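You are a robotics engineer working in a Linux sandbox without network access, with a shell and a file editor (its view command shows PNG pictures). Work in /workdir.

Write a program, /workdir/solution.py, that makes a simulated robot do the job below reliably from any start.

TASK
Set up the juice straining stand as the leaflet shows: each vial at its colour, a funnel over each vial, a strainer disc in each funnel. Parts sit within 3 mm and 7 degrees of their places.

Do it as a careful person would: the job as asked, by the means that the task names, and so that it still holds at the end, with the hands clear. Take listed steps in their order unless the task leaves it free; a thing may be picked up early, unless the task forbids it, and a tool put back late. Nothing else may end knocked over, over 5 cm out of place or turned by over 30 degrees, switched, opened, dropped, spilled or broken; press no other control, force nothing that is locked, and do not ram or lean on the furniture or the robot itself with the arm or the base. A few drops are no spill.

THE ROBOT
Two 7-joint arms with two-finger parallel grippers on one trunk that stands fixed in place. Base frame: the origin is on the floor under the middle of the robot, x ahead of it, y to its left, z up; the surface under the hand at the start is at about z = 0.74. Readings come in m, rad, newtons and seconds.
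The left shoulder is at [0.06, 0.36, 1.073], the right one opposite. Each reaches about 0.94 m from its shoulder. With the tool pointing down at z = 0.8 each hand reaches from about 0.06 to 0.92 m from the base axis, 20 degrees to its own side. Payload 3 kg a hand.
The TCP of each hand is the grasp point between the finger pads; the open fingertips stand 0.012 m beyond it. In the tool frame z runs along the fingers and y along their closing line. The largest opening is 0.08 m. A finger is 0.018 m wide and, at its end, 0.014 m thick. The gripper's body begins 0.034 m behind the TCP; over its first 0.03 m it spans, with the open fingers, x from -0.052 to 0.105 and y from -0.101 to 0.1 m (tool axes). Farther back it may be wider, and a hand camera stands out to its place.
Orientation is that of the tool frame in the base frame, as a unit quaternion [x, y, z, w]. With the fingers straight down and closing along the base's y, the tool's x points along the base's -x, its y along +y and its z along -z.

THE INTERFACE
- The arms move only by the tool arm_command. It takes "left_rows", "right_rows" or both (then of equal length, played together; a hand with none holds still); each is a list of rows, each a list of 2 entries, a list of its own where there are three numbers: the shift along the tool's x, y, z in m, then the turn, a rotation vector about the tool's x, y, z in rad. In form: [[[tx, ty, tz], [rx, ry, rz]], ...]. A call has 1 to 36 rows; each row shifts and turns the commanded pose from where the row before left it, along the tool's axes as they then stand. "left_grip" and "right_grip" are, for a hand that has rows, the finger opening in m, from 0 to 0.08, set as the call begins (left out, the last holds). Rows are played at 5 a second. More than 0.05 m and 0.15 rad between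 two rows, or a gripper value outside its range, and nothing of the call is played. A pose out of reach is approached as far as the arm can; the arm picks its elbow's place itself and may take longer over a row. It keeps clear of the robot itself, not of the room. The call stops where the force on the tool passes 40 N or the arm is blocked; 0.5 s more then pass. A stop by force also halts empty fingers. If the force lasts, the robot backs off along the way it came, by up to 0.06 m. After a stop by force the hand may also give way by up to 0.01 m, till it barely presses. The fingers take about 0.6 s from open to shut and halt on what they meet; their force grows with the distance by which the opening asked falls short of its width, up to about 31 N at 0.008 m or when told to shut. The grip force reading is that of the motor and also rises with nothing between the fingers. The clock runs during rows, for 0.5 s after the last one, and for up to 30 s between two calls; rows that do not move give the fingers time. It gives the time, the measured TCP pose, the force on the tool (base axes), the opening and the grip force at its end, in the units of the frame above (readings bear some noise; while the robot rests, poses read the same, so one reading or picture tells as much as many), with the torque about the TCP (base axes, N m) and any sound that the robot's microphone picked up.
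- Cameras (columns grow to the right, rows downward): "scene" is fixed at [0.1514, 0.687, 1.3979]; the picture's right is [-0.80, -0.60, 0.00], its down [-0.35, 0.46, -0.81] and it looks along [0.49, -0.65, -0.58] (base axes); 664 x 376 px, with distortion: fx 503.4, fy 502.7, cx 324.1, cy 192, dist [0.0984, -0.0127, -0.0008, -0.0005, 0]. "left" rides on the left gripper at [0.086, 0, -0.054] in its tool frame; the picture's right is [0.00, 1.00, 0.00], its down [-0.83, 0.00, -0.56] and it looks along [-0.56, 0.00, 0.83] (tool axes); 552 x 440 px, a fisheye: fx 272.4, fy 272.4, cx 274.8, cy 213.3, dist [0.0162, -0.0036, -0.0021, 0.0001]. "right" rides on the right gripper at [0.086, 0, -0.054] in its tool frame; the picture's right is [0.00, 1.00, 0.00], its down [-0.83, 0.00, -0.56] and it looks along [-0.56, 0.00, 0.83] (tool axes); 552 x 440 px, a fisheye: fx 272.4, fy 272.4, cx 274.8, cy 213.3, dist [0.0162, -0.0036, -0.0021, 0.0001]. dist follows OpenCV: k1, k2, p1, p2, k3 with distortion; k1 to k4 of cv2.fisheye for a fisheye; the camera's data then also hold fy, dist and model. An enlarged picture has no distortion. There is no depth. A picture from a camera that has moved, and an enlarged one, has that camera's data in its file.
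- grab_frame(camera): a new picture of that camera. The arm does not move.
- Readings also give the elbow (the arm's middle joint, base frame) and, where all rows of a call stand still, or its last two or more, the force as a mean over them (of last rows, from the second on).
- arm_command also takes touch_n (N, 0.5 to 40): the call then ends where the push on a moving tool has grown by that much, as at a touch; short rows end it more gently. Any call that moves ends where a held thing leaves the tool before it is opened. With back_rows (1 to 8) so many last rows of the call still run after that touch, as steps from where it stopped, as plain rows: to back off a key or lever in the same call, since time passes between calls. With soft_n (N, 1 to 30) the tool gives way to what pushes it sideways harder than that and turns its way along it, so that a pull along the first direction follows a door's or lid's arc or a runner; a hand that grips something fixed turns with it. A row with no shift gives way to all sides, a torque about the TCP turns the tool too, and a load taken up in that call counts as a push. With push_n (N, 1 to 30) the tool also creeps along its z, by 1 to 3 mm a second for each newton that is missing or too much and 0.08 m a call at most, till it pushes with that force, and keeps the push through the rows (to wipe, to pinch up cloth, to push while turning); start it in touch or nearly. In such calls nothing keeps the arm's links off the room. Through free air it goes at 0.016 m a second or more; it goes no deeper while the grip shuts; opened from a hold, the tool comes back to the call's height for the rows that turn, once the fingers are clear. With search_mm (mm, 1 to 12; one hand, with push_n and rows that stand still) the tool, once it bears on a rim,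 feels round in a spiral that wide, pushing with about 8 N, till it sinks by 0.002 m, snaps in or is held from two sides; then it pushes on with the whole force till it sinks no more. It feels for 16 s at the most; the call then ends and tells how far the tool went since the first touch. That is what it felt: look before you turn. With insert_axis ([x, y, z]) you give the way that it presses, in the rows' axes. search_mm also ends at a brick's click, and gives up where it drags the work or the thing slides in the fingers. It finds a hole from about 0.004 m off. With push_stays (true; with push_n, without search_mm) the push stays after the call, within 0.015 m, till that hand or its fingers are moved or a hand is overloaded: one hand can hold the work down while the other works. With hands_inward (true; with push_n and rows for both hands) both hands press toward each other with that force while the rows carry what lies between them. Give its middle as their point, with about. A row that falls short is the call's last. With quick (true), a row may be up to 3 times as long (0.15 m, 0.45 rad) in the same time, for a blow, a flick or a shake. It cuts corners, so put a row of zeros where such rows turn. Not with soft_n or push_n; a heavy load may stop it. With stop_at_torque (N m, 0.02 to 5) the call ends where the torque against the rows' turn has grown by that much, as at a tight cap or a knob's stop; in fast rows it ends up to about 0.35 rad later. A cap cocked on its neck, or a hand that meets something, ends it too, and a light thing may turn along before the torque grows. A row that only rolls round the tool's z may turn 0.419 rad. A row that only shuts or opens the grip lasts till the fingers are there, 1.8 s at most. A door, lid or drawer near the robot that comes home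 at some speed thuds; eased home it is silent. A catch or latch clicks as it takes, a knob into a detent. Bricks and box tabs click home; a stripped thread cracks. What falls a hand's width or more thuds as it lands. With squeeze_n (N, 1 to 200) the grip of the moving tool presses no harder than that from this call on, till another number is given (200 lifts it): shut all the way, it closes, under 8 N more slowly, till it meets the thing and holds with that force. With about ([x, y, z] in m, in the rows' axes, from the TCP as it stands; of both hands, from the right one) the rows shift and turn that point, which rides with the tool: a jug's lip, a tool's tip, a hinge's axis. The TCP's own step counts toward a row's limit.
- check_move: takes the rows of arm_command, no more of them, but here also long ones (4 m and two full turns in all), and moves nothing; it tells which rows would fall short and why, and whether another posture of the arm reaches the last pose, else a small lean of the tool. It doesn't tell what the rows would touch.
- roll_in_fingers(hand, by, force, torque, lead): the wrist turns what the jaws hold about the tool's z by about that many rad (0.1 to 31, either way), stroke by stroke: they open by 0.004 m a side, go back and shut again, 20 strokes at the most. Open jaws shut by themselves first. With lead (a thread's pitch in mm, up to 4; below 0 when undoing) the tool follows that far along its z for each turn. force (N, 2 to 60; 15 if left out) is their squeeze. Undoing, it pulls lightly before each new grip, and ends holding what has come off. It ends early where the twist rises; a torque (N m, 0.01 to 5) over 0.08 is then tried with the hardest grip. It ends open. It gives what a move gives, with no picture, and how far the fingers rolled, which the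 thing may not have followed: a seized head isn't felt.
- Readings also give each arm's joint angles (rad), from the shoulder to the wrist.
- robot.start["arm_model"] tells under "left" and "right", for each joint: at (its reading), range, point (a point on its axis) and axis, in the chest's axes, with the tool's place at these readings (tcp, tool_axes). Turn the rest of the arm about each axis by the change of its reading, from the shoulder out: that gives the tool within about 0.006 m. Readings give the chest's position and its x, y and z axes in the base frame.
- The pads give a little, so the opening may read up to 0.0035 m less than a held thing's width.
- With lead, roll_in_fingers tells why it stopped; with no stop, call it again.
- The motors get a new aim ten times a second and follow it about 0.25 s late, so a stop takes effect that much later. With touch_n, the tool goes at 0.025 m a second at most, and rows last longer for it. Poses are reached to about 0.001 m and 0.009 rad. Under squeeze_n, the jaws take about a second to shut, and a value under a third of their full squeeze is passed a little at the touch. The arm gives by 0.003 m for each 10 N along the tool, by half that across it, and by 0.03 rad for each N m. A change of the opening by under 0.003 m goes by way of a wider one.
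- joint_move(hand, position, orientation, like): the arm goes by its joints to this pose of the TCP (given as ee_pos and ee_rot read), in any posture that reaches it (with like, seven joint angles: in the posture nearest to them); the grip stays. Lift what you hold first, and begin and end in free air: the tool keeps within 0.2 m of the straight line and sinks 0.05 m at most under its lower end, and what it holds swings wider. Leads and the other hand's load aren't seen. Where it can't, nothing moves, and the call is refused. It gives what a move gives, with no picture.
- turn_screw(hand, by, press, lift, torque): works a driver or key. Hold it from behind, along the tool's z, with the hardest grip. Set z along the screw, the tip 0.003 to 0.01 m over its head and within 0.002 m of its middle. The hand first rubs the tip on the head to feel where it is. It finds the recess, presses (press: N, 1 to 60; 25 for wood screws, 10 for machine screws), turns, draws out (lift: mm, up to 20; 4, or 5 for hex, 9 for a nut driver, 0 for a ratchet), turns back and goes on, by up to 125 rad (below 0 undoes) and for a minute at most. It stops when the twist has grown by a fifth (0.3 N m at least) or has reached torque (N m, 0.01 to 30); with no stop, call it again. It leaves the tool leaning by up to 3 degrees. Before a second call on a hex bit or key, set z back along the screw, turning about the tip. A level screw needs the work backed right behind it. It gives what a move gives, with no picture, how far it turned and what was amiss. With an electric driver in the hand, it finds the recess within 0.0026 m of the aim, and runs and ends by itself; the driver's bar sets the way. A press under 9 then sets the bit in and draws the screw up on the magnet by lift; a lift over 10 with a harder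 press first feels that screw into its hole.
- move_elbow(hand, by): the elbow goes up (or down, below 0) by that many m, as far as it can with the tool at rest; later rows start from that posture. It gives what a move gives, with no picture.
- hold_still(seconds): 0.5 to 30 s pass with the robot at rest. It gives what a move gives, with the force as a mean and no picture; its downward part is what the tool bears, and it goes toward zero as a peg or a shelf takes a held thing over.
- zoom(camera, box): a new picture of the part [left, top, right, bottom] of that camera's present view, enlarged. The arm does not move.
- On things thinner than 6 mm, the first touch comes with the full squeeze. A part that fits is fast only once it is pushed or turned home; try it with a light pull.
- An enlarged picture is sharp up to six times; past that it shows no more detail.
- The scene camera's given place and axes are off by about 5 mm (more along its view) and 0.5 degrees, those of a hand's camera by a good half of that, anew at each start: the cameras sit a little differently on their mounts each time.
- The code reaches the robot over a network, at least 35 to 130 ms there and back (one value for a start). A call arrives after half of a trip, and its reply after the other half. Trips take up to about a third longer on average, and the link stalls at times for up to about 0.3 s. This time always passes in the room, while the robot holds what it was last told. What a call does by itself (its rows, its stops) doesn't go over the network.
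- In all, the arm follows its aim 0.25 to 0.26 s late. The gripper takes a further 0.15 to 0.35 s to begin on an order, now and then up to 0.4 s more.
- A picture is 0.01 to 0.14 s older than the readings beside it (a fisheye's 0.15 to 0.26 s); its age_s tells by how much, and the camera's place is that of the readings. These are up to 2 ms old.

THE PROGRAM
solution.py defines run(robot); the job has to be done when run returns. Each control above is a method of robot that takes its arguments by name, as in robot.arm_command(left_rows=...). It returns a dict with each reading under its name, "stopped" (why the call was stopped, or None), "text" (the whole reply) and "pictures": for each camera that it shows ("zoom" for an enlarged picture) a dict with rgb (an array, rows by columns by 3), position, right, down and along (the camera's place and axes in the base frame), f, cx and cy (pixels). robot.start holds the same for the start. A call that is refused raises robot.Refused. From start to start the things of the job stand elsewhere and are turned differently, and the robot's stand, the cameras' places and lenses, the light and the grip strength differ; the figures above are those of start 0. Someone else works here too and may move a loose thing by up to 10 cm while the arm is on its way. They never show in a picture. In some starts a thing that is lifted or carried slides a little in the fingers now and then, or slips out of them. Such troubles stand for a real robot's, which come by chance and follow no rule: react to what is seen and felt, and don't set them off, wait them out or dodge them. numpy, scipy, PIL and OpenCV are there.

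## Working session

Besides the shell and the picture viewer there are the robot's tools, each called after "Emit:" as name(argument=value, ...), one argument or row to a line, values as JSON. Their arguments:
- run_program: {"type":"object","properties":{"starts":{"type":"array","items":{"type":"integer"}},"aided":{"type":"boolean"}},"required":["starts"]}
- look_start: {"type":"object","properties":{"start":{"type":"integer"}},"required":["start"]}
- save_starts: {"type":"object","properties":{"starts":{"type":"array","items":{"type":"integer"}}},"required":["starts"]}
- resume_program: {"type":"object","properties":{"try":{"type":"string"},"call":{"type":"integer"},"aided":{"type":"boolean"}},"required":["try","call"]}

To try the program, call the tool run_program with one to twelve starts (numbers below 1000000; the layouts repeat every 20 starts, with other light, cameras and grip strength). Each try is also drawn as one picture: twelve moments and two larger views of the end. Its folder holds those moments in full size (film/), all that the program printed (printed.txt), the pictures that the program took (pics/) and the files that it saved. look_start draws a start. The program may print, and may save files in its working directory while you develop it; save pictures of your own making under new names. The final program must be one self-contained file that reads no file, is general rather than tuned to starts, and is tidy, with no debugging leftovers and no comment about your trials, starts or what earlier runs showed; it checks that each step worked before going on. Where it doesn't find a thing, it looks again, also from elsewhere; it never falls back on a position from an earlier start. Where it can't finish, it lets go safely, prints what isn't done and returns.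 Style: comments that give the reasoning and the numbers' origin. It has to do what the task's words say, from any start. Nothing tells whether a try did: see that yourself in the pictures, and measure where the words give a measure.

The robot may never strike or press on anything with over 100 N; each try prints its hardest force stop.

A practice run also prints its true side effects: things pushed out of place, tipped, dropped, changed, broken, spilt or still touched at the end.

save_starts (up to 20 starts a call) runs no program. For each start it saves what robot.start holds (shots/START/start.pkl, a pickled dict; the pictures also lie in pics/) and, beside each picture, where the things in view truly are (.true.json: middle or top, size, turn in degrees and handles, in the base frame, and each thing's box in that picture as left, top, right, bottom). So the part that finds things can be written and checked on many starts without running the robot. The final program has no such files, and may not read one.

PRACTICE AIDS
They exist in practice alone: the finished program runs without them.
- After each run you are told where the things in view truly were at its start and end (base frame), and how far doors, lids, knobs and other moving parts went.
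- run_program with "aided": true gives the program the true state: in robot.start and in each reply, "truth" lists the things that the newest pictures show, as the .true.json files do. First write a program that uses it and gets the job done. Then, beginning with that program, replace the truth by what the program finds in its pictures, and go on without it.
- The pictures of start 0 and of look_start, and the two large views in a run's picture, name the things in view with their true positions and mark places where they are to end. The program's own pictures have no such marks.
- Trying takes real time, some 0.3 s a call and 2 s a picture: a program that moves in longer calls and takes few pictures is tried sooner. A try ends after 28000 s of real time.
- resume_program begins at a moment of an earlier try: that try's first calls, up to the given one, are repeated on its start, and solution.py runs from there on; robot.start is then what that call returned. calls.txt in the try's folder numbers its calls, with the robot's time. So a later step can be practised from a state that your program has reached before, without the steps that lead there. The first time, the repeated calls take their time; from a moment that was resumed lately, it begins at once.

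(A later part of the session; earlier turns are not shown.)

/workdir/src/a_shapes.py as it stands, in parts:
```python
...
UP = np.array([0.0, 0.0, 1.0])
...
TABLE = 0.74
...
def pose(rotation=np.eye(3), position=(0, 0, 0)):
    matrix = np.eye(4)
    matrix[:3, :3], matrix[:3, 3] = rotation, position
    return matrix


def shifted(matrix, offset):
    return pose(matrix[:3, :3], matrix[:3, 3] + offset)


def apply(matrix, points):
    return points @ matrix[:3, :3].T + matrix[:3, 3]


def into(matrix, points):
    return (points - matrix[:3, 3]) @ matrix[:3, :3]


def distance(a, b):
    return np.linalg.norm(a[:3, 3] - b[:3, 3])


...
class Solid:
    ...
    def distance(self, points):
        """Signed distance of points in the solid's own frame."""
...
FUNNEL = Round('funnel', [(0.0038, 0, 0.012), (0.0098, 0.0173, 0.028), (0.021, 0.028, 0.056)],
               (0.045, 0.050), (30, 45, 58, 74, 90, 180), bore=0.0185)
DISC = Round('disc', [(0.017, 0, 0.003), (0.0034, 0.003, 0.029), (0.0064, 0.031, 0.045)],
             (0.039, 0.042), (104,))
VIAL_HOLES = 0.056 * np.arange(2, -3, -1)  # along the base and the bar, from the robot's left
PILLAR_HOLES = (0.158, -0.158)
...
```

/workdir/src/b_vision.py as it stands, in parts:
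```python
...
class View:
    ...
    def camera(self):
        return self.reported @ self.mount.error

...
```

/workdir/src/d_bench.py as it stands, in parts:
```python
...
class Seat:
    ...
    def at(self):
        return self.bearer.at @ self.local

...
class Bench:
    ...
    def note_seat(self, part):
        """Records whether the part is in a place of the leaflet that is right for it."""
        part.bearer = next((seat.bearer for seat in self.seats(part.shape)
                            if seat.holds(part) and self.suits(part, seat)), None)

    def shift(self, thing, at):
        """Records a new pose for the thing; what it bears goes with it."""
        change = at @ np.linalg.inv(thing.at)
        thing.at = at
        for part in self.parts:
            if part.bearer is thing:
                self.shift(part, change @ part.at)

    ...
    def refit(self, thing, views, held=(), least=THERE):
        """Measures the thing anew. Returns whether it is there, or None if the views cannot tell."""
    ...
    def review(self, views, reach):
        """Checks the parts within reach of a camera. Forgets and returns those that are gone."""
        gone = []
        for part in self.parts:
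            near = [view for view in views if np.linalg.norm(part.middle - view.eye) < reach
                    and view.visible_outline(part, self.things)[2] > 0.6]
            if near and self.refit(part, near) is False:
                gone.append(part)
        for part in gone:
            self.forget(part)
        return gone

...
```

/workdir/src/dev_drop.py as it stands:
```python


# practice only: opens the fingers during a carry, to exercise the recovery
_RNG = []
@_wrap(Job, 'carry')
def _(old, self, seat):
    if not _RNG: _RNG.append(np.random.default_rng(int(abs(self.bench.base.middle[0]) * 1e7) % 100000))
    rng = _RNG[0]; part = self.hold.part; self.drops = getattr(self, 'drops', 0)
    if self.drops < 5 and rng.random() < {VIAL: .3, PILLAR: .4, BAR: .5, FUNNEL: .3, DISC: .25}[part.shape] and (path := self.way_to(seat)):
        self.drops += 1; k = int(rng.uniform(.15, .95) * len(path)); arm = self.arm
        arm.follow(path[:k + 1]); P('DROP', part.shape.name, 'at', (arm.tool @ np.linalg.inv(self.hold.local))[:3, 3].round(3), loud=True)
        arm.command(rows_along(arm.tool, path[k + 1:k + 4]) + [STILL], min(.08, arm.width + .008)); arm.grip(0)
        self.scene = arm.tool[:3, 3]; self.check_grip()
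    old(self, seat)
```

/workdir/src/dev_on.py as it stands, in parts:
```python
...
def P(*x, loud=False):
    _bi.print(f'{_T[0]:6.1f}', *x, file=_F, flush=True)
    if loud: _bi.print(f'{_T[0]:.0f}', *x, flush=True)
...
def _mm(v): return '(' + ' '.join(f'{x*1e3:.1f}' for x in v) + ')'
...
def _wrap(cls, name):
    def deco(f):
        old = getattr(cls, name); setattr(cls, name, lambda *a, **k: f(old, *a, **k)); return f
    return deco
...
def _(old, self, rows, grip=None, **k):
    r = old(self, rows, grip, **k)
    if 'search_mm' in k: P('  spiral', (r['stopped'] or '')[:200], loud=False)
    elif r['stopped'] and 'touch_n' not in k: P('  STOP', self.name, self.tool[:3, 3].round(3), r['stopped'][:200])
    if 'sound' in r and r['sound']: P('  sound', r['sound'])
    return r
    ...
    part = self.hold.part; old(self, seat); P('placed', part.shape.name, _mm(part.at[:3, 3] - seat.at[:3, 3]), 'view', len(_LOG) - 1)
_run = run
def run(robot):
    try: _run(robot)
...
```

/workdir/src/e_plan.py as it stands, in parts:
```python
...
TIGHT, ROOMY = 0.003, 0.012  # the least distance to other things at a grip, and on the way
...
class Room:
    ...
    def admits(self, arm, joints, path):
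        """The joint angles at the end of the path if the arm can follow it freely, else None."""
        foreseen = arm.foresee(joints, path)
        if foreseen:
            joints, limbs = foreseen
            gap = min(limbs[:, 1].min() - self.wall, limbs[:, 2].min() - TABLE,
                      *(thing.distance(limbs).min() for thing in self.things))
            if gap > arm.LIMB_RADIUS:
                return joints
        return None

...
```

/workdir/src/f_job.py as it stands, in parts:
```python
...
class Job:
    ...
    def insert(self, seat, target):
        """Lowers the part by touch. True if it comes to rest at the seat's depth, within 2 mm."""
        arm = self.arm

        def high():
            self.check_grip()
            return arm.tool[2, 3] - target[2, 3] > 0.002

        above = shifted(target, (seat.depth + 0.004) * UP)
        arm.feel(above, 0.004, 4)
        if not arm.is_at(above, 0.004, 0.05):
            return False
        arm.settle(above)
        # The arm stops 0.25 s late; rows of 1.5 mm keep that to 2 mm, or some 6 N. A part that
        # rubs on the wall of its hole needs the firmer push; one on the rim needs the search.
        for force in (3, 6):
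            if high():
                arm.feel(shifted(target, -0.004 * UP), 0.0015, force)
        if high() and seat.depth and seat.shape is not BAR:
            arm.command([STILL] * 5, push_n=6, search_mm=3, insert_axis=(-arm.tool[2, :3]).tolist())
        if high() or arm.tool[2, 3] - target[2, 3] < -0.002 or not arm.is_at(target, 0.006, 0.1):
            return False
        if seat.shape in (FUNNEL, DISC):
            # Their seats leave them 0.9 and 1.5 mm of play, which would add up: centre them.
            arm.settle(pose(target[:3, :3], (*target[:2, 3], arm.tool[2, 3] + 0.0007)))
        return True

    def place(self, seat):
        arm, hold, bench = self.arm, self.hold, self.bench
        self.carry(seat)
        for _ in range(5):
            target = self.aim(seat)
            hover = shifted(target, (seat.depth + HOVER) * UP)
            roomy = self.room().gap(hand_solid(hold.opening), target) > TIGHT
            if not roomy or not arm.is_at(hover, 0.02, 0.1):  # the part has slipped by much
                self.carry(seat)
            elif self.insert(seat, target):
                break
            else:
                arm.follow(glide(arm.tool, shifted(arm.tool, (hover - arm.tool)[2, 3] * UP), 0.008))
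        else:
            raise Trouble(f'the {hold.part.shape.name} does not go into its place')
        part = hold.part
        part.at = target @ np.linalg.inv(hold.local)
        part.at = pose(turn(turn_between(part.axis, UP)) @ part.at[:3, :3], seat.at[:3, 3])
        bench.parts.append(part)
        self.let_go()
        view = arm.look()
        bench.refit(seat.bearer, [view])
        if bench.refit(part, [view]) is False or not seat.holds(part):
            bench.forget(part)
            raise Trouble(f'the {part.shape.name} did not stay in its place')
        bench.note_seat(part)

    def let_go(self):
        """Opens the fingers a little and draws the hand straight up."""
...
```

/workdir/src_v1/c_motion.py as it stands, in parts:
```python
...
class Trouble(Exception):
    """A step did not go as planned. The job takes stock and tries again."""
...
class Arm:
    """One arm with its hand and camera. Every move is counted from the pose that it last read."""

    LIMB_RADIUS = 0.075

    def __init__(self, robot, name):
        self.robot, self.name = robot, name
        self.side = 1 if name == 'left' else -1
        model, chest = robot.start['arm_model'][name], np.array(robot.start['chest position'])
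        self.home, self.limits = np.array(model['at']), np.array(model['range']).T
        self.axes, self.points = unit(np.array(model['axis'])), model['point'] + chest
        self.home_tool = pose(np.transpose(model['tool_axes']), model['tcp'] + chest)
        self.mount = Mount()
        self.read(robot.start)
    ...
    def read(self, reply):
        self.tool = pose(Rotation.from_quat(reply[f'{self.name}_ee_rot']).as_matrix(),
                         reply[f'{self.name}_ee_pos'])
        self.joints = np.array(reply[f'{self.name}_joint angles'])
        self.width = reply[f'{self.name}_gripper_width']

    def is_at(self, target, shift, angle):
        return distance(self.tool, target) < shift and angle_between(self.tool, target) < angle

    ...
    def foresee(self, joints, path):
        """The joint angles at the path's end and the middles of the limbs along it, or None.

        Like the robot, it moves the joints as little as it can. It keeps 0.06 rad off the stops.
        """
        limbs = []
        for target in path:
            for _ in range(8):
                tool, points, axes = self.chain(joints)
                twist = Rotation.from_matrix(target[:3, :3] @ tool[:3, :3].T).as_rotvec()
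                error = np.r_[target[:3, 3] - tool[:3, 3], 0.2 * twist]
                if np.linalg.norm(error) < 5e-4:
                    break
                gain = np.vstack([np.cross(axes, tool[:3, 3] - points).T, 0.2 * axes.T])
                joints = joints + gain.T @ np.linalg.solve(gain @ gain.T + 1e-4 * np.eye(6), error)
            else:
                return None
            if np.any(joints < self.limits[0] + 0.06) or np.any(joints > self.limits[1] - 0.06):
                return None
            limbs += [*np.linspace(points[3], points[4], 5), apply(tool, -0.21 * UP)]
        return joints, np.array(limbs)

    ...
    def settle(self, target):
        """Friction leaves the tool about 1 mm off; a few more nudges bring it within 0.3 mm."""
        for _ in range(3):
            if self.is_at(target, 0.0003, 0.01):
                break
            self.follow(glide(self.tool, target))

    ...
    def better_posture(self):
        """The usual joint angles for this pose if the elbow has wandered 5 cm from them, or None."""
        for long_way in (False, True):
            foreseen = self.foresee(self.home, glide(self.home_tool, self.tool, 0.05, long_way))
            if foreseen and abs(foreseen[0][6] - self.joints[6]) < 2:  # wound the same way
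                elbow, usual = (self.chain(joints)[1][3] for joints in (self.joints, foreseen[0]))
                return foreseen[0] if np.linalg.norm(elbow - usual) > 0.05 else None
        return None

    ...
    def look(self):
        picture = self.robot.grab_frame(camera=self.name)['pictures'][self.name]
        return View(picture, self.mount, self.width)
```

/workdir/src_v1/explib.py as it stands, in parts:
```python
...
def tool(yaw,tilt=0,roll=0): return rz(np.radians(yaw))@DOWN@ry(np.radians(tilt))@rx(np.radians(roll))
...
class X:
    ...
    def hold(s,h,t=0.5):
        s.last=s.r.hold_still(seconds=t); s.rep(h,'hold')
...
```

View /workdir/runs/012_start34/film/08_511s.png

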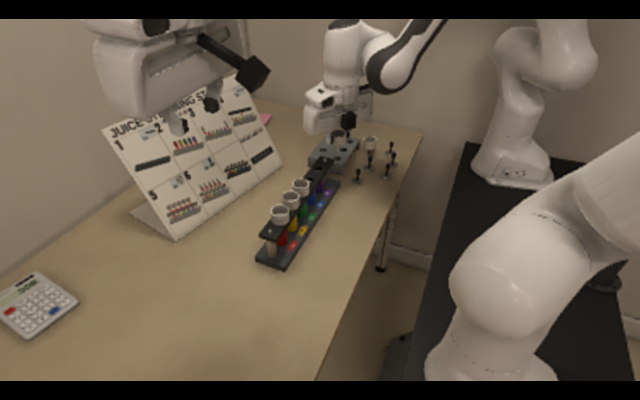

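```bash
cd /workdir; python - <<'E'
def sub(f,a,b):
    s=open(f).read(); assert s.count(a)==1,(f,a,s.count(a)); open(f,'w').write(s.replace(a,b))
F='src/f_job.py'; D='src/d_bench.py'; C='src/c_motion.py'; E='src/e_plan.py'
sub(F,'''        if high() or arm.tool[2, 3] - target[2, 3] < -0.002 or not arm.is_at(target, 0.006, 0.1):
            return False
        if seat.shape in (FUNNEL, DISC):
            # Their seats leave them 0.9 and 1.5 mm of play, which would add up: centre them.
            arm.settle(pose(target[:3, :3], (*target[:2, 3], arm.tool[2, 3] + 0.0007)))
        return True
''','''        return not high() and arm.tool[2, 3] > target[2, 3] - 0.002 and arm.is_at(target, 0.006, 0.1)

    def centre(self, seat):
        """Each seat leaves about 1 mm of play, which would add up; this takes it out before letting go.

        The height of a seated part is known, so one picture tells its place to about 0.3 mm.
        """
        arm, part, bench = self.arm, self.hold.part, self.bench
        view = arm.look()
        bench.refit(bench.base, [view])
        bench.refit(seat.bearer, [view])
        if bench.refit(part, [view]):
            # Half way between the middle of what bears it and the base's own hole below.
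            y = min((*VIAL_HOLES, *PILLAR_HOLES),
                    key=lambda hole: abs(hole - into(bench.base.at, part.middle)[1]))
            goal = (seat.at[:3, 3] + apply(bench.base.at, np.array([0, y, 0]))) / 2
            offset = np.clip(goal - part.at[:3, 3], -0.0025, 0.0025)
            arm.settle(shifted(arm.tool, (*offset[:2], 0.0007)))  # just off its seat, to slide freely
''')
sub(F,'''        bench.parts.append(part)
        self.let_go()
''','''        bench.parts.append(part)
        bench.note_seat(part)
        if part.bearer:
            self.centre(seat)
        self.let_go()
''')
sub(F,'''            raise Trouble(f'the {part.shape.name} did not stay in its place')
        bench.note_seat(part)
''','''            raise Trouble(f'the {part.shape.name} did not stay in its place')
''')
sub(D,'''        """Checks the parts within reach of a camera. Forgets and returns those that are gone."""''',
'''        """Checks the parts within reach of a camera. Forgets and returns those that are gone.

        A part in its place was measured better then, before others hid it, so it keeps its pose.
        """''')
sub(D,'''            if near and self.refit(part, near) is False:
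                gone.append(part)
''','''            before = part.at
            if near and self.refit(part, near) is False:
                gone.append(part)
            if part.bearer:
                self.shift(part, before)
''')
sub(C,'''has wandered 5 cm from them''','''has wandered 3 cm from them''')
sub(C,'''np.linalg.norm(elbow - usual) > 0.05''','''np.linalg.norm(elbow - usual) > 0.03''')
sub(C,'''    LIMB_RADIUS = 0.075
''','''    LIMB_RADIUS = 0.075
    ELBOW_RADIUS = 0.135  # its housing stands out to the sides
''')
sub(C,'''the middles of the limbs along it, or None.
''','''the limbs' middles, elbow first, along it.
''')
sub(C,'''        Like the robot, it moves the joints as little as it can. It keeps 0.06 rad off the stops.
''','''        Like the robot, it moves the joints as little as it can. The result is None if that
        leads out of reach or within 0.06 rad of a joint's stop.
''')
sub(C,'''            limbs += [*np.linspace(points[3], points[4], 5), apply(tool, -0.21 * UP)]''','''            limbs.append([*np.linspace(points[3], points[4], 5), apply(tool, -0.21 * UP)])''')
sub(E,'''            gap = min(limbs[:, 1].min() - self.wall, limbs[:, 2].min() - TABLE,
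                      *(thing.distance(limbs).min() for thing in self.things))
            if gap > arm.LIMB_RADIUS:
''','''            gap = min(limbs[..., 1].min() - self.wall - ROOMY, limbs[..., 2].min() - TABLE,
                      *(thing.distance(limbs).min() for thing in self.things))
            if gap > arm.LIMB_RADIUS and limbs[:, 0, 1].min() - self.wall > arm.ELBOW_RADIUS:
''')
sub('src/dev_on.py',"r['stopped'][:200])","r['stopped'][:200], self.joints, r[self.name + '_elbow'], 'F', r[self.name + '_wrist_force'])")
sub('src/dev_on.py','''_run = run
''','''@_wrap(Job, 'centre')
def _(old, self, seat):
    t = self.arm.tool; old(self, seat); b = self.bench; part = self.hold.part
    P('  centre', f'sc {_M[0][0]:.2f} sh {_M[0][1]:.2f} part-seat', _mm((part.at - seat.at)[:3, 3]), 'in base', _mm(into(b.base.at, part.at[:3, 3])), 'moved', _mm((self.arm.tool - t)[:3, 3]), 'base', b.base.middle)
_run = run
''')
E
./build.sh src/dev_on.py src/dev_drop.py; cd /tmp; python -c "
import sys; sys.path.insert(0,'/workdir'); import solution"
```

```text
(no output)
```

Emit:
run_program(
  starts=[38,41,42,43,46,49,53,54],
)

```text
start 38: the program ran to its end; ended at 903 s after 338 calls; force stops 0; side effects: none; picture: runs/013_start38/film.png
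truly, at the start (base frame, m): pillar middle [0.454, 0.313, 0.786], turned -103.0 degrees; pillar middle [0.492, 0.367, 0.786], turned -78.0 degrees; bridge bar middle [0.517, 0.061, 0.746], turned -92.0 degrees; red vial middle [0.453, 0.252, 0.771], turned 22.0 degrees; filter funnel middle [0.61, -0.214, 0.778], turned -90.0 degrees; strainer disc middle [0.496, -0.192, 0.762], turned -114.0 degrees; yellow vial middle [0.749, 0.238, 0.771], turned 94.0 degrees; filter funnel middle [0.61, -0.27, 0.778], turned -90.0 degrees; strainer disc middle [0.505, -0.261, 0.762], turned -76.0 degrees; green vial middle [0.501, 0.476, 0.771], turned 1.0 degrees; filter funnel middle [0.564, -0.401, 0.768], turned 144.0 degrees; strainer disc middle [0.53, -0.321, 0.762], turned -92.0 degrees; blue vial middle [0.539, 0.349, 0.771], turned 56.0 degrees; filter funnel middle [0.67, -0.242, 0.778], turned -90.0 degrees; strainer disc middle [0.428, -0.024, 0.762], turned 133.0 degrees; purple vial middle [0.683, 0.425, 0.771], turned 15.0 degrees
truly, at the end (base frame, m): pillar middle [0.454, 0.313, 0.786], turned -103.0 degrees; pillar middle [0.492, 0.367, 0.786], turned -78.0 degrees; bridge bar middle [0.517, 0.061, 0.746], turned -92.0 degrees; red vial middle [0.525, 0.21, 0.783], turned 21.0 degrees; filter funnel middle [0.61, -0.214, 0.778], turned -90.0 degrees; strainer disc middle [0.496, -0.192, 0.762], turned -114.0 degrees; yellow vial middle [0.609, 0.105, 0.779], turned 93.0 degrees; filter funnel middle [0.61, -0.27, 0.778], turned -90.0 degrees; strainer disc middle [0.505, -0.261, 0.762], turned -76.0 degrees; green vial middle [0.589, 0.049, 0.792], turned 3.0 degrees; filter funnel middle [0.564, -0.401, 0.768], turned 144.0 degrees; strainer disc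 middle [0.53, -0.321, 0.762], turned -92.0 degrees; blue vial middle [0.633, 0.025, 0.775], turned 55.0 degrees; filter funnel middle [0.67, -0.242, 0.778], turned -90.0 degrees; strainer disc middle [0.428, -0.024, 0.762], turned 133.0 degrees; purple vial middle [0.608, -0.062, 0.779], turned 15.0 degrees
93 DROP vial at [0.591 0.089 0.782]
95 Taking stock: the fingers do not hold the vial.
173 identify vial [0.627 0.03  0.775] lean 91 hd -37 -> vial [0.627 0.03  0.775] lean 91 hd -37 0.72 [16, 17, 18] 17s
232 DROP vial at [0.513 0.218 0.784]
234 Taking stock: the fingers do not hold the vial.
295 identify vial [0.525 0.21  0.784] lean 1 hd -117 -> vial [0.525 0.21  0.783] lean 179 hd 158 0.58 [27, 28, 29] 16s
379 Taking stock: the vial does not go into its place.
382 DROP vial at [0.615 0.047 0.812]
385 Taking stock: the fingers do not hold the vial.
434 identify vial [0.817 0.086 0.753] lean 89 hd 76 -> vial [0.83  0.039 0.781] lean 88 hd 165 0.33 [43, 44, 45] 8s
517 identify vial [0.932 0.144 0.757] lean 96 hd 75 -> vial [0.932 0.144 0.757] lean 96 hd 75 0.00 [50, 51] 0s
587 identify vial [ 0.67  -0.175  0.773] lean 120 hd -29 -> vial [ 0.67  -0.175  0.773] lean 120 hd -29 0.00 [54, 55, 56] 5s
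611 identify vial [ 0.624 -0.175  0.799] lean 133 hd 84 -> vial [ 0.624 -0.175  0.799] lean 133 hd 84 0.00 [57, 58, 59] 6s
767 identify vial [ 0.915 -0.16   0.758] lean 92 hd -15 -> vial [ 0.915 -0.16   0.758] lean 92 hd -15 0.00 [68, 69] 0s
797 identify vial [0.945 0.497 0.756] lean 100 hd -97 -> vial [0.938 0.524 0.752] lean 90 hd 82 0.51 [70, 71, 72] 4s
797 Taking stock: there is no way to get a vial to its place.
828 Taking stock: there is no way to get a vial to its place.
857 Taking stock: there is no way to get a vial to its place.
884 Stopped: there is no way to get a vial to its place.
902 Not done: 3 x vial.
902 Not done: 2 x pillar.
902 Not done: 1 x bar.
902 Not done: 5 x funnel.
902 Not done: 5 x disc.
902 end real 1437

start 41: the program ran to its end; ended at 569 s after 246 calls; force stops 0; side effects: none; picture: runs/013_start41/film.png
truly, at the start (base frame, m): pillar middle [0.359, 0.229, 0.786], turned -104.0 degrees; pillar middle [0.264, 0.326, 0.786], turned -76.0 degrees; bridge bar middle [0.268, -0.012, 0.746], turned -95.0 degrees; red vial middle [0.412, 0.353, 0.771], turned 89.0 degrees; filter funnel middle [0.41, -0.264, 0.778], turned -90.0 degrees; strainer disc middle [0.351, -0.231, 0.762], turned -120.0 degrees; yellow vial middle [0.47, 0.25, 0.771], turned -77.0 degrees; filter funnel middle [0.41, -0.32, 0.778], turned -90.0 degrees; strainer disc middle [0.305, -0.309, 0.762], turned -77.0 degrees; green vial middle [0.465, 0.41, 0.771], turned 145.0 degrees; filter funnel middle [0.392, -0.427, 0.768], turned 117.0 degrees; strainer disc middle [0.327, -0.394, 0.762], turned -97.0 degrees; blue vial middle [0.424, 0.282, 0.771], turned 93.0 degrees; filter funnel middle [0.597, -0.335, 0.768], turned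 9.0 degrees; strainer disc middle [0.245, -0.308, 0.762], turned -75.0 degrees; purple vial middle [0.553, 0.269, 0.771], turned 105.0 degrees
truly, at the end (base frame, m): pillar middle [0.359, 0.229, 0.786], turned -104.0 degrees; pillar middle [0.264, 0.326, 0.786], turned -76.0 degrees; bridge bar middle [0.268, -0.012, 0.746], turned -95.0 degrees; red vial middle [0.409, 0.111, 0.779], turned 70.0 degrees; filter funnel middle [0.41, -0.264, 0.778], turned -90.0 degrees; strainer disc middle [0.351, -0.231, 0.762], turned -120.0 degrees; yellow vial middle [0.409, 0.056, 0.779], turned -77.0 degrees; filter funnel middle [0.41, -0.32, 0.778], turned -90.0 degrees; strainer disc middle [0.305, -0.309, 0.762], turned -77.0 degrees; green vial middle [0.408, 0.0, 0.779], turned 146.0 degrees; filter funnel middle [0.392, -0.427, 0.768], turned 117.0 degrees; strainer disc middle [0.327, -0.394, 0.762], turned -97.0 degrees; blue vial middle [0.408, -0.056, 0.779], turned -83.0 degrees; filter funnel middle [0.597, -0.335, 0.768], turned 9.0 degrees; strainer disc middle [0.245, -0.308, 0.762], turned -75.0 degrees; purple vial middle [0.519, 0.106, 0.754], turned 9.0 degrees
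132 DROP vial at [0.544 0.247 0.782]
134 Taking stock: the fingers do not hold the vial.
178 DROP vial at [0.513 0.166 0.782]
180 Taking stock: the fingers do not hold the vial.
234 identify vial [0.519 0.106 0.754] lean 90 hd -81 -> vial [0.519 0.106 0.754] lean 89 hd -81 0.82 [25, 26, 27] 10s
285 DROP vial at [0.422 0.282 0.84 ]
288 Taking stock: the fingers do not hold the vial.
347 identify vial [0.457 0.242 0.754] lean 90 hd -49 -> vial [0.457 0.242 0.754] lean 89 hd -49 0.82 [36, 37, 38] 6s
416 DROP vial at [0.408 0.111 0.782]
418 Taking stock: the fingers do not hold the vial.
443 Taking stock: there is no way to get a vial to its place.
470 Taking stock: there is no way to get a vial to its place.
497 Taking stock: there is no way to get a vial to its place.
524 Taking stock: there is no way to get a vial to its place.
552 Stopped: there is no way to get a vial to its place.
569 Not done: 1 x vial.
569 Not done: 2 x pillar.
569 Not done: 1 x bar.
569 Not done: 5 x funnel.
569 Not done: 5 x disc.
569 end real 936

start 42: the program ran to its end; ended at 545 s after 266 calls; force stops 0; side effects: none; picture: runs/013_start42/film.png
truly, at the start (base frame, m): pillar middle [0.448, 0.363, 0.786], turned -105.0 degrees; pillar middle [0.434, 0.413, 0.786], turned -96.0 degrees; bridge bar middle [0.437, 0.134, 0.746], turned -87.0 degrees; red vial middle [0.547, 0.449, 0.771], turned -78.0 degrees; filter funnel middle [0.56, -0.164, 0.778], turned -90.0 degrees; strainer disc middle [0.455, -0.106, 0.762], turned -96.0 degrees; yellow vial middle [0.708, 0.305, 0.771], turned 132.0 degrees; filter funnel middle [0.56, -0.22, 0.778], turned -90.0 degrees; strainer disc middle [0.505, -0.118, 0.762], turned -90.0 degrees; green vial middle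 [0.535, 0.508, 0.771], turned -84.0 degrees; filter funnel middle [0.55, -0.348, 0.758], turned -101.0 degrees; strainer disc middle [0.511, -0.413, 0.762], turned 110.0 degrees; blue vial middle [0.559, 0.324, 0.771], turned 37.0 degrees; filter funnel middle [0.706, -0.231, 0.768], turned 70.0 degrees; strainer disc middle [0.392, -0.116, 0.762], turned 31.0 degrees; purple vial middle [0.73, 0.441, 0.771], turned -95.0 degrees
truly, at the end (base frame, m): pillar middle [0.56, 0.258, 0.794], turned -78.0 degrees; pillar middle [0.559, -0.059, 0.794], turned -96.0 degrees; bridge bar middle [0.56, 0.099, 0.83], turned -90.0 degrees; red vial middle [0.558, 0.212, 0.779], turned -78.0 degrees; filter funnel middle [0.56, -0.164, 0.778], turned -90.0 degrees; strainer disc middle [0.455, -0.106, 0.762], turned -96.0 degrees; yellow vial middle [0.558, 0.156, 0.779], turned 131.0 degrees; filter funnel middle [0.56, -0.22, 0.778], turned -90.0 degrees; strainer disc middle [0.505, -0.118, 0.762], turned -90.0 degrees; green vial middle [0.559, 0.1, 0.779], turned -100.0 degrees; filter funnel middle [0.55, -0.348, 0.758], turned -101.0 degrees; strainer disc middle [0.511, -0.413, 0.762], turned 110.0 degrees; blue vial middle [0.558, 0.043, 0.779], turned 37.0 degrees; filter funnel middle [0.706, -0.231, 0.768], turned 70.0 degrees; strainer disc middle [0.392, -0.116, 0.762], turned 31.0 degrees; purple vial middle [0.558, -0.011, 0.779], turned -96.0 degrees
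85 identify funnel [ 0.551 -0.349  0.758] lean 58 hd -95 -> funnel [ 0.55  -0.349  0.758] lean 59 hd -95 0.68 [12, 13, 14] 10s
272 DROP vial at [0.535 0.506 0.841]
274 Taking stock: the fingers do not hold the vial.
353 DROP pillar at [0.503 0.151 0.843]
356 Taking stock: the fingers do not hold the pillar.
403 identify pillar [0.467 0.107 0.762] lean 76 hd -179 -> pillar [0.467 0.107 0.761] lean 77 hd -179 0.66 [43, 44, 45] 32s
529 Taking stock: the left arm finds no way to its rest.
534 Taking stock: the left arm finds no way to its rest.
538 Taking stock: the left arm finds no way to its rest.
540 Taking stock: the left arm finds no way to its rest.
543 Taking stock: the left arm finds no way to its rest.
545 Stopped: the left arm finds no way to its rest.
545 Stopped: the left arm finds no way to its rest.
545 Not done: 5 x funnel.
545 Not done: 5 x disc.
545 end real 991

start 43: the program ran to its end; ended at 596 s after 240 calls; force stops 0; side effects: none; picture: runs/013_start43/film.png
truly, at the start (base frame, m): pillar middle [0.507, 0.237, 0.786], turned -59.0 degrees; pillar middle [0.529, 0.342, 0.786], turned -63.0 degrees; bridge bar middle [0.485, 0.002, 0.746], turned 77.0 degrees; red vial middle [0.5, 0.292, 0.771], turned -33.0 degrees; filter funnel middle [0.61, -0.264, 0.778], turned -90.0 degrees; strainer disc middle [0.501, -0.208, 0.762], turned 94.0 degrees; yellow vial middle [0.65, 0.233, 0.771], turned 18.0 degrees; filter funnel middle [0.61, -0.32, 0.778], turned -90.0 degrees; strainer disc middle [0.529, -0.27, 0.762], turned -112.0 degrees; green vial middle [0.593, 0.371, 0.771], turned 56.0 degrees; filter funnel middle [0.652, -0.471, 0.761], turned -160.0 degrees; strainer disc middle [0.471, -0.49, 0.762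], turned 158.0 degrees; blue vial middle [0.651, 0.311, 0.771], turned 133.0 degrees; filter funnel middle [0.67, -0.292, 0.778], turned -90.0 degrees; strainer disc middle [0.522, -0.329, 0.762], turned -74.0 degrees; purple vial middle [0.78, 0.297, 0.771], turned -112.0 degrees
truly, at the end (base frame, m): pillar middle [0.507, 0.237, 0.786], turned -59.0 degrees; pillar middle [0.529, 0.342, 0.786], turned -63.0 degrees; bridge bar middle [0.485, 0.002, 0.746], turned 77.0 degrees; red vial middle [0.613, 0.138, 0.775], turned 5.0 degrees; filter funnel middle [0.61, -0.264, 0.778], turned -90.0 degrees; strainer disc middle [0.501, -0.208, 0.762], turned 94.0 degrees; yellow vial middle [0.609, 0.056, 0.779], turned 17.0 degrees; filter funnel middle [0.61, -0.32, 0.778], turned -90.0 degrees; strainer disc middle [0.529, -0.27, 0.762], turned -112.0 degrees; green vial middle [0.609, -0.001, 0.779], turned 55.0 degrees; filter funnel middle [0.652, -0.471, 0.761], turned -160.0 degrees; strainer disc middle [0.471, -0.49, 0.762], turned 158.0 degrees; blue vial middle [0.608, -0.056, 0.779], turned 136.0 degrees; filter funnel middle [0.67, -0.292, 0.778], turned -90.0 degrees; strainer disc middle [0.522, -0.329, 0.762], turned -74.0 degrees; purple vial middle [0.681, -0.023, 0.754], turned 111.0 degrees
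84 identify funnel [ 0.653 -0.471  0.761] lean 88 hd -70 -> funnel [ 0.652 -0.471  0.761] lean 90 hd -70 0.69 [12, 13, 14] 12s
129 DROP vial at [0.62  0.042 0.827]
132 Taking stock: the fingers do not hold the vial.
190 identify vial [0.618 0.031 0.793] lean 0 hd -70 -> vial [0.618 0.031 0.792] lean 1 hd -151 0.67 [19, 20, 21] 18s
278 DROP vial at [ 0.636 -0.043  0.844]
281 Taking stock: the fingers do not hold the vial.
336 identify vial [ 0.68  -0.022  0.753] lean 90 hd 21 -> vial [ 0.681 -0.023  0.754] lean 90 hd -159 0.79 [34, 35, 36] 8s
367 DROP vial at [0.501 0.294 0.862]
370 Taking stock: the fingers do not hold the vial.
418 DROP vial at [ 0.608 -0.001  0.842]
421 Taking stock: the fingers do not hold the vial.
474 DROP vial at [0.597 0.132 0.862]
476 Taking stock: the fingers do not hold the vial.
545 identify vial [0.613 0.138 0.775] lean 90 hd 95 -> vial [0.613 0.138 0.775] lean 90 hd -85 0.60 [49, 50, 51] 10s
545 Taking stock: there is no way to get a vial to its place.
581 Stopped: there is no way to get a vial to its place.
596 Not done: 2 x vial.
596 Not done: 2 x pillar.
596 Not done: 1 x bar.
596 Not done: 5 x funnel.
596 Not done: 5 x disc.
596 end real 1021

start 46: the program ran to its end; ended at 952 s after 436 calls; force stops 0; side effects: none; picture: runs/013_start46/film.png
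truly, at the start (base frame, m): pillar middle [0.439, 0.295, 0.786], turned -92.0 degrees; pillar middle [0.441, 0.38, 0.786], turned -102.0 degrees; bridge bar middle [0.436, 0.081, 0.746], turned -97.0 degrees; red vial middle [0.642, 0.252, 0.771], turned 0.0 degrees; filter funnel middle [0.56, -0.214, 0.778], turned -90.0 degrees; strainer disc middle [0.492, -0.182, 0.762], turned -43.0 degrees; yellow vial middle [0.569, 0.29, 0.771], turned -90.0 degrees; filter funnel middle [0.56, -0.27, 0.778], turned -90.0 degrees; strainer disc middle [0.503, -0.251, 0.762], turned -76.0 degrees; green vial middle [0.547, 0.357, 0.771], turned -56.0 degrees; filter funnel middle [0.575, -0.387, 0.768], turned 120.0 degrees; strainer disc middle [0.464, -0.308, 0.762], turned -91.0 degrees; blue vial middle [0.498, 0.293, 0.771], turned -131.0 degrees; filter funnel middle [0.726, -0.193, 0.768], turned -177.0 degrees; strainer disc middle [0.402, -0.135, 0.762], turned 86.0 degrees; purple vial middle [0.639, 0.423, 0.771], turned 40.0 degrees
truly, at the end (base frame, m): pillar middle [0.559, -0.108, 0.794], turned -109.0 degrees; pillar middle [0.559, 0.208, 0.794], turned -88.0 degrees; bridge bar middle [0.559, 0.05, 0.83], turned -90.0 degrees; red vial middle [0.558, 0.161, 0.779], turned 0.0 degrees; filter funnel middle [0.608, -0.15, 0.757], turned 164.0 degrees; strainer disc middle [0.492, -0.182, 0.762], turned -43.0 degrees; yellow vial middle [0.559, 0.105, 0.779], turned -90.0 degrees; filter funnel middle [0.559, 0.107, 0.836], turned -89.0 degrees; strainer disc middle [0.503, -0.251, 0.762], turned -76.0 degrees; green vial middle [0.56, 0.049, 0.779], turned -40.0 degrees; filter funnel middle [0.559, 0.05, 0.836], turned 136.0 degrees; strainer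 disc middle [0.464, -0.308, 0.762], turned -91.0 degrees; blue vial middle [0.559, -0.006, 0.779], turned -147.0 degrees; filter funnel middle [0.559, -0.006, 0.836], turned 169.0 degrees; strainer disc middle [0.402, -0.135, 0.762], turned 86.0 degrees; purple vial middle [0.56, -0.063, 0.779], turned 39.0 degrees
85 identify funnel [ 0.66  -0.331  0.759] lean 60 hd 15 -> funnel [ 0.66  -0.332  0.758] lean 60 hd 15 0.71 [12, 13, 14] 16s
131 DROP vial at [ 0.558 -0.063  0.805]
134 Taking stock: the fingers do not hold the vial.
213 Taking stock: the left hand did not arrive: stopped in row 12 (left hand): the held thing left the tool; the commanded pose is now the measured one.
372 DROP pillar at [0.497 0.104 0.842]
375 Taking stock: the fingers do not hold the pillar.
431 identify pillar [0.502 0.069 0.786] lean 0 hd 23 -> pillar [0.502 0.069 0.786] lean 0 hd -57 0.66 [43, 44, 45] 26s
543 DROP bar at [0.557 0.051 0.872]
546 Taking stock: the fingers do not hold the bar.
648 DROP funnel at [ 0.559 -0.163  0.87 ]
651 Taking stock: the fingers do not hold the funnel.
706 identify funnel [ 0.608 -0.15   0.758] lean 58 hd -106 -> funnel [ 0.608 -0.149  0.757] lean 60 hd -106 0.67 [66, 67, 68] 10s
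834 Taking stock: there is no way to get a funnel to its place.
865 Taking stock: there is no way to get a funnel to its place.
883 Taking stock: there is no way to get a funnel to its place.
903 Taking stock: there is no way to get a funnel to its place.
923 Taking stock: there is no way to get a funnel to its place.
943 Stopped: there is no way to get a funnel to its place.
952 Not done: 1 x funnel.
952 Not done: 5 x disc.
952 end real 1516

start 49: the program ran to its end; ended at 699 s after 286 calls; force stops 0; side effects: none; picture: runs/013_start49/film.png
truly, at the start (base frame, m): pillar middle [0.484, 0.305, 0.786], turned -102.0 degrees; pillar middle [0.526, 0.409, 0.786], turned -121.0 degrees; bridge bar middle [0.473, 0.071, 0.746], turned -84.0 degrees; red vial middle [0.626, 0.286, 0.771], turned -97.0 degrees; filter funnel middle [0.61, -0.214, 0.778], turned -90.0 degrees; strainer disc middle [0.518, -0.181, 0.762], turned -89.0 degrees; yellow vial middle [0.728, 0.183, 0.771], turned 115.0 degrees; filter funnel middle [0.61, -0.27, 0.778], turned -90.0 degrees; strainer disc middle [0.549, -0.257, 0.762], turned -99.0 degrees; green vial middle [0.456, 0.415, 0.771], turned -40.0 degrees; filter funnel middle [0.621, -0.42, 0.768], turned -105.0 degrees; strainer disc middle [0.51, -0.404, 0.762], turned 146.0 degrees; blue vial middle [0.561, 0.293, 0.771], turned 14.0 degrees; filter funnel middle [0.67, -0.242, 0.778], turned -90.0 degrees; strainer disc middle [0.464, -0.189, 0.762], turned 81.0 degrees; purple vial middle [0.691, 0.449, 0.771], turned -174.0 degrees
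truly, at the end (base frame, m): pillar middle [0.507, 0.141, 0.751], turned 15.0 degrees; pillar middle [0.61, -0.108, 0.794], turned -122.0 degrees; bridge bar middle [0.473, 0.071, 0.746], turned -84.0 degrees; red vial middle [0.609, 0.162, 0.779], turned -92.0 degrees; filter funnel middle [0.61, -0.214, 0.778], turned -90.0 degrees; strainer disc middle [0.518, -0.181, 0.762], turned -89.0 degrees; yellow vial middle [0.609, 0.105, 0.779], turned 116.0 degrees; filter funnel middle [0.61, -0.27, 0.778], turned -90.0 degrees; strainer disc middle [0.549, -0.257, 0.762], turned -99.0 degrees; green vial middle [0.608, 0.05, 0.779], turned -20.0 degrees; filter funnel middle [0.621, -0.42, 0.768], turned -105.0 degrees; strainer disc middle [0.51, -0.404, 0.762], turned 146.0 degrees; blue vial middle [0.608, -0.006, 0.779], turned 13.0 degrees; filter funnel middle [0.67, -0.242, 0.778], turned -90.0 degrees; strainer disc middle [0.464, -0.189, 0.762], turned 81.0 degrees; purple vial middle [0.608, -0.062, 0.779], turned -174.0 degrees
85 identify funnel [ 0.712 -0.356  0.758] lean 60 hd -58 -> funnel [ 0.712 -0.356  0.758] lean 59 hd -60 0.76 [12, 13, 14] 8s
124 DROP vial at [0.608 0.161 0.782]
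126 Taking stock: the fingers do not hold the vial.
218 DROP vial at [ 0.605 -0.006  0.822]
221 Taking stock: the fingers do not hold the vial.
394 Taking stock: the left hand did not arrive: stopped in row 7 (left hand): the held thing left the tool; the commanded pose is now the measured one.
449 DROP pillar at [0.51  0.209 0.841]
451 Taking stock: the fingers do not hold the pillar.
513 identify pillar [0.502 0.157 0.752] lean 91 hd 104 -> pillar [0.506 0.142 0.751] lean 90 hd -76 0.49 [43, 44, 45] 26s
564 Taking stock: there is no way to get a pillar to its place.
582 Taking stock: there is no way to get a pillar to its place.
608 Taking stock: there is no way to get a pillar to its place.
634 Taking stock: there is no way to get a pillar to its place.
659 Taking stock: there is no way to get a pillar to its place.
685 Stopped: there is no way to get a pillar to its place.
699 Not done: 1 x pillar.
699 Not done: 1 x bar.
699 Not done: 5 x funnel.
699 Not done: 5 x disc.
699 end real 1201

start 53: the program ran to its end; ended at 724 s after 324 calls; force stops 0; side effects: none; picture: runs/013_start53/film.png
truly, at the start (base frame, m): pillar middle [0.572, 0.217, 0.786], turned -73.0 degrees; pillar middle [0.498, 0.354, 0.786], turned -98.0 degrees; bridge bar middle [0.77, 0.162, 0.746], turned -92.0 degrees; red vial middle [0.624, 0.385, 0.771], turned -157.0 degrees; filter funnel middle [0.656, -0.162, 0.761], turned 6.0 degrees; strainer disc middle [0.549, -0.085, 0.762], turned 96.0 degrees; yellow vial middle [0.689, 0.28, 0.771], turned -117.0 degrees; filter funnel middle [0.66, -0.27, 0.778], turned -90.0 degrees; strainer disc middle [0.518, -0.145, 0.762], turned -98.0 degrees; green vial middle [0.678, 0.567, 0.771], turned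 33.0 degrees; filter funnel middle [0.706, -0.407, 0.768], turned 92.0 degrees; strainer disc middle [0.604, -0.363, 0.762], turned 37.0 degrees; blue vial middle [0.514, 0.283, 0.771], turned 143.0 degrees; filter funnel middle [0.773, -0.205, 0.757], turned -88.0 degrees; strainer disc middle [0.542, -0.234, 0.762], turned -86.0 degrees; purple vial middle [0.678, 0.344, 0.771], turned -178.0 degrees
truly, at the end (base frame, m): pillar middle [0.659, 0.207, 0.794], turned -74.0 degrees; pillar middle [0.659, -0.109, 0.794], turned -98.0 degrees; bridge bar middle [0.77, 0.162, 0.746], turned -92.0 degrees; red vial middle [0.658, 0.162, 0.779], turned -157.0 degrees; filter funnel middle [0.659, -0.216, 0.778], turned 16.0 degrees; strainer disc middle [0.549, -0.085, 0.762], turned 96.0 degrees; yellow vial middle [0.659, 0.105, 0.779], turned -116.0 degrees; filter funnel middle [0.66, -0.27, 0.778], turned -90.0 degrees; strainer disc middle [0.518, -0.145, 0.762], turned -98.0 degrees; green vial middle [0.659, 0.049, 0.779], turned 32.0 degrees; filter funnel middle [0.706, -0.407, 0.768], turned 92.0 degrees; strainer disc middle [0.604, -0.363, 0.762], turned 37.0 degrees; blue vial middle [0.659, -0.007, 0.779], turned 128.0 degrees; filter funnel middle [0.773, -0.205, 0.757], turned -88.0 degrees; strainer disc middle [0.528, -0.296, 0.762], turned -85.0 degrees; purple vial middle [0.659, -0.063, 0.779], turned -179.0 degrees
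94 identify funnel [ 0.655 -0.162  0.762] lean 48 hd 85 -> funnel [ 0.655 -0.162  0.762] lean 48 hd 85 0.72 [12, 13, 14] 24s
121 identify funnel [ 0.772 -0.205  0.758] lean 59 hd 2 -> funnel [ 0.773 -0.205  0.758] lean 59 hd 2 0.73 [15, 16, 17] 9s
262 DROP disc at [ 0.533 -0.276  0.763]
264 Taking stock: the fingers do not hold the disc.
313 DROP vial at [0.669 0.32  0.84 ]
315 Taking stock: the fingers do not hold the vial.
580 Taking stock: there is no way to get a bar to its place.
605 Taking stock: there is no way to get a bar to its place.
632 Taking stock: there is no way to get a bar to its place.
658 Taking stock: there is no way to get a bar to its place.
684 Taking stock: there is no way to get a bar to its place.
710 Stopped: there is no way to get a bar to its place.
724 Not done: 1 x bar.
724 Not done: 5 x funnel.
724 Not done: 5 x disc.
724 end real 1215

start 54: the program ran to its end; ended at 603 s after 219 calls; force stops 0; side effects: none; picture: runs/013_start54/film.png
truly, at the start (base frame, m): pillar middle [0.399, 0.36, 0.786], turned -115.0 degrees; pillar middle [0.393, 0.451, 0.786], turned -117.0 degrees; bridge bar middle [0.364, 0.128, 0.746], turned -85.0 degrees; red vial middle [0.493, 0.388, 0.771], turned -6.0 degrees; filter funnel middle [0.51, -0.164, 0.778], turned -90.0 degrees; strainer disc middle [0.428, -0.124, 0.762], turned -85.0 degrees; yellow vial middle [0.614, 0.245, 0.771], turned 13.0 degrees; filter funnel middle [0.444, -0.289, 0.768], turned 33.0 degrees; strainer disc middle [0.416, -0.204, 0.762], turned -78.0 degrees; green vial middle [0.558, 0.45, 0.771], turned 13.0 degrees; filter funnel middle [0.416, -0.401, 0.768], turned 72.0 degrees; strainer disc middle [0.379, -0.316, 0.762],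 turned 86.0 degrees; blue vial middle [0.522, 0.334, 0.771], turned 153.0 degrees; filter funnel middle [0.57, -0.192, 0.778], turned -90.0 degrees; strainer disc middle [0.355, -0.186, 0.762], turned -5.0 degrees; purple vial middle [0.703, 0.375, 0.771], turned -158.0 degrees
truly, at the end (base frame, m): pillar middle [0.399, 0.36, 0.786], turned -115.0 degrees; pillar middle [0.393, 0.451, 0.786], turned -117.0 degrees; bridge bar middle [0.364, 0.128, 0.746], turned -85.0 degrees; red vial middle [0.493, 0.388, 0.771], turned -6.0 degrees; filter funnel middle [0.51, -0.164, 0.778], turned -90.0 degrees; strainer disc middle [0.428, -0.124, 0.762], turned -85.0 degrees; yellow vial middle [0.614, 0.245, 0.771], turned 13.0 degrees; filter funnel middle [0.444, -0.289, 0.768], turned 33.0 degrees; strainer disc middle [0.416, -0.204, 0.762], turned -78.0 degrees; green vial middle [0.405, 0.076, 0.754], turned 5.0 degrees; filter funnel middle [0.416, -0.401, 0.768], turned 72.0 degrees; strainer disc middle [0.379, -0.316, 0.762], turned 86.0 degrees; blue vial middle [0.526, 0.06, 0.792], turned 97.0 degrees; filter funnel middle [0.57, -0.192, 0.778], turned -90.0 degrees; strainer disc middle [0.355, -0.186, 0.762], turned -5.0 degrees; purple vial middle [0.634, 0.314, 0.754], turned 111.0 degrees
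90 DROP vial at [0.529 0.24  0.827]
93 Taking stock: the fingers do not hold the vial.
165 identify vial [0.524 0.22  0.793] lean 1 hd -45 -> vial [0.524 0.22  0.792] lean 0 hd -140 0.67 [16, 17, 18] 18s
187 DROP vial at [0.516 0.148 0.782]
189 Taking stock: the fingers do not hold the vial.
254 identify vial [0.297 0.046 0.754] lean 91 hd -103 -> vial [0.333 0.051 0.757] lean 99 hd 180 0.28 [23, 24, 25] 10s
307 identify vial [0.506 0.086 0.776] lean 74 hd -90 -> vial [0.507 0.087 0.775] lean 74 hd -90 0.45 [26, 27, 28] 8s
380 identify vial [0.829 0.552 0.759] lean 95 hd 77 -> vial [0.835 0.556 0.75 ] lean 90 hd -98 0.53 [33, 34, 35] 5s
395 Taking stock: the fingers met something on their way down to the vial.
427 Taking stock: a vial is not where it was.
468 identify vial [0.879 0.544 0.754] lean 88 hd -99 -> vial [0.879 0.546 0.761] lean 82 hd -98 0.48 [44, 45, 46] 11s
488 Taking stock: the left hand did not arrive: stopped in row 13 (left hand): the held thing left the tool; the commanded pose is now the measured one.
553 identify vial [0.632 0.314 0.755] lean 90 hd -159 -> vial [0.633 0.314 0.754] lean 89 hd -159 0.80 [51, 52, 53] 18s
581 Stopped: there is no free way for the vial.
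603 Not done: 5 x vial.
603 Not done: 2 x pillar.
603 Not done: 1 x bar.
603 Not done: 5 x funnel.
603 Not done: 5 x disc.
603 end real 1017
```

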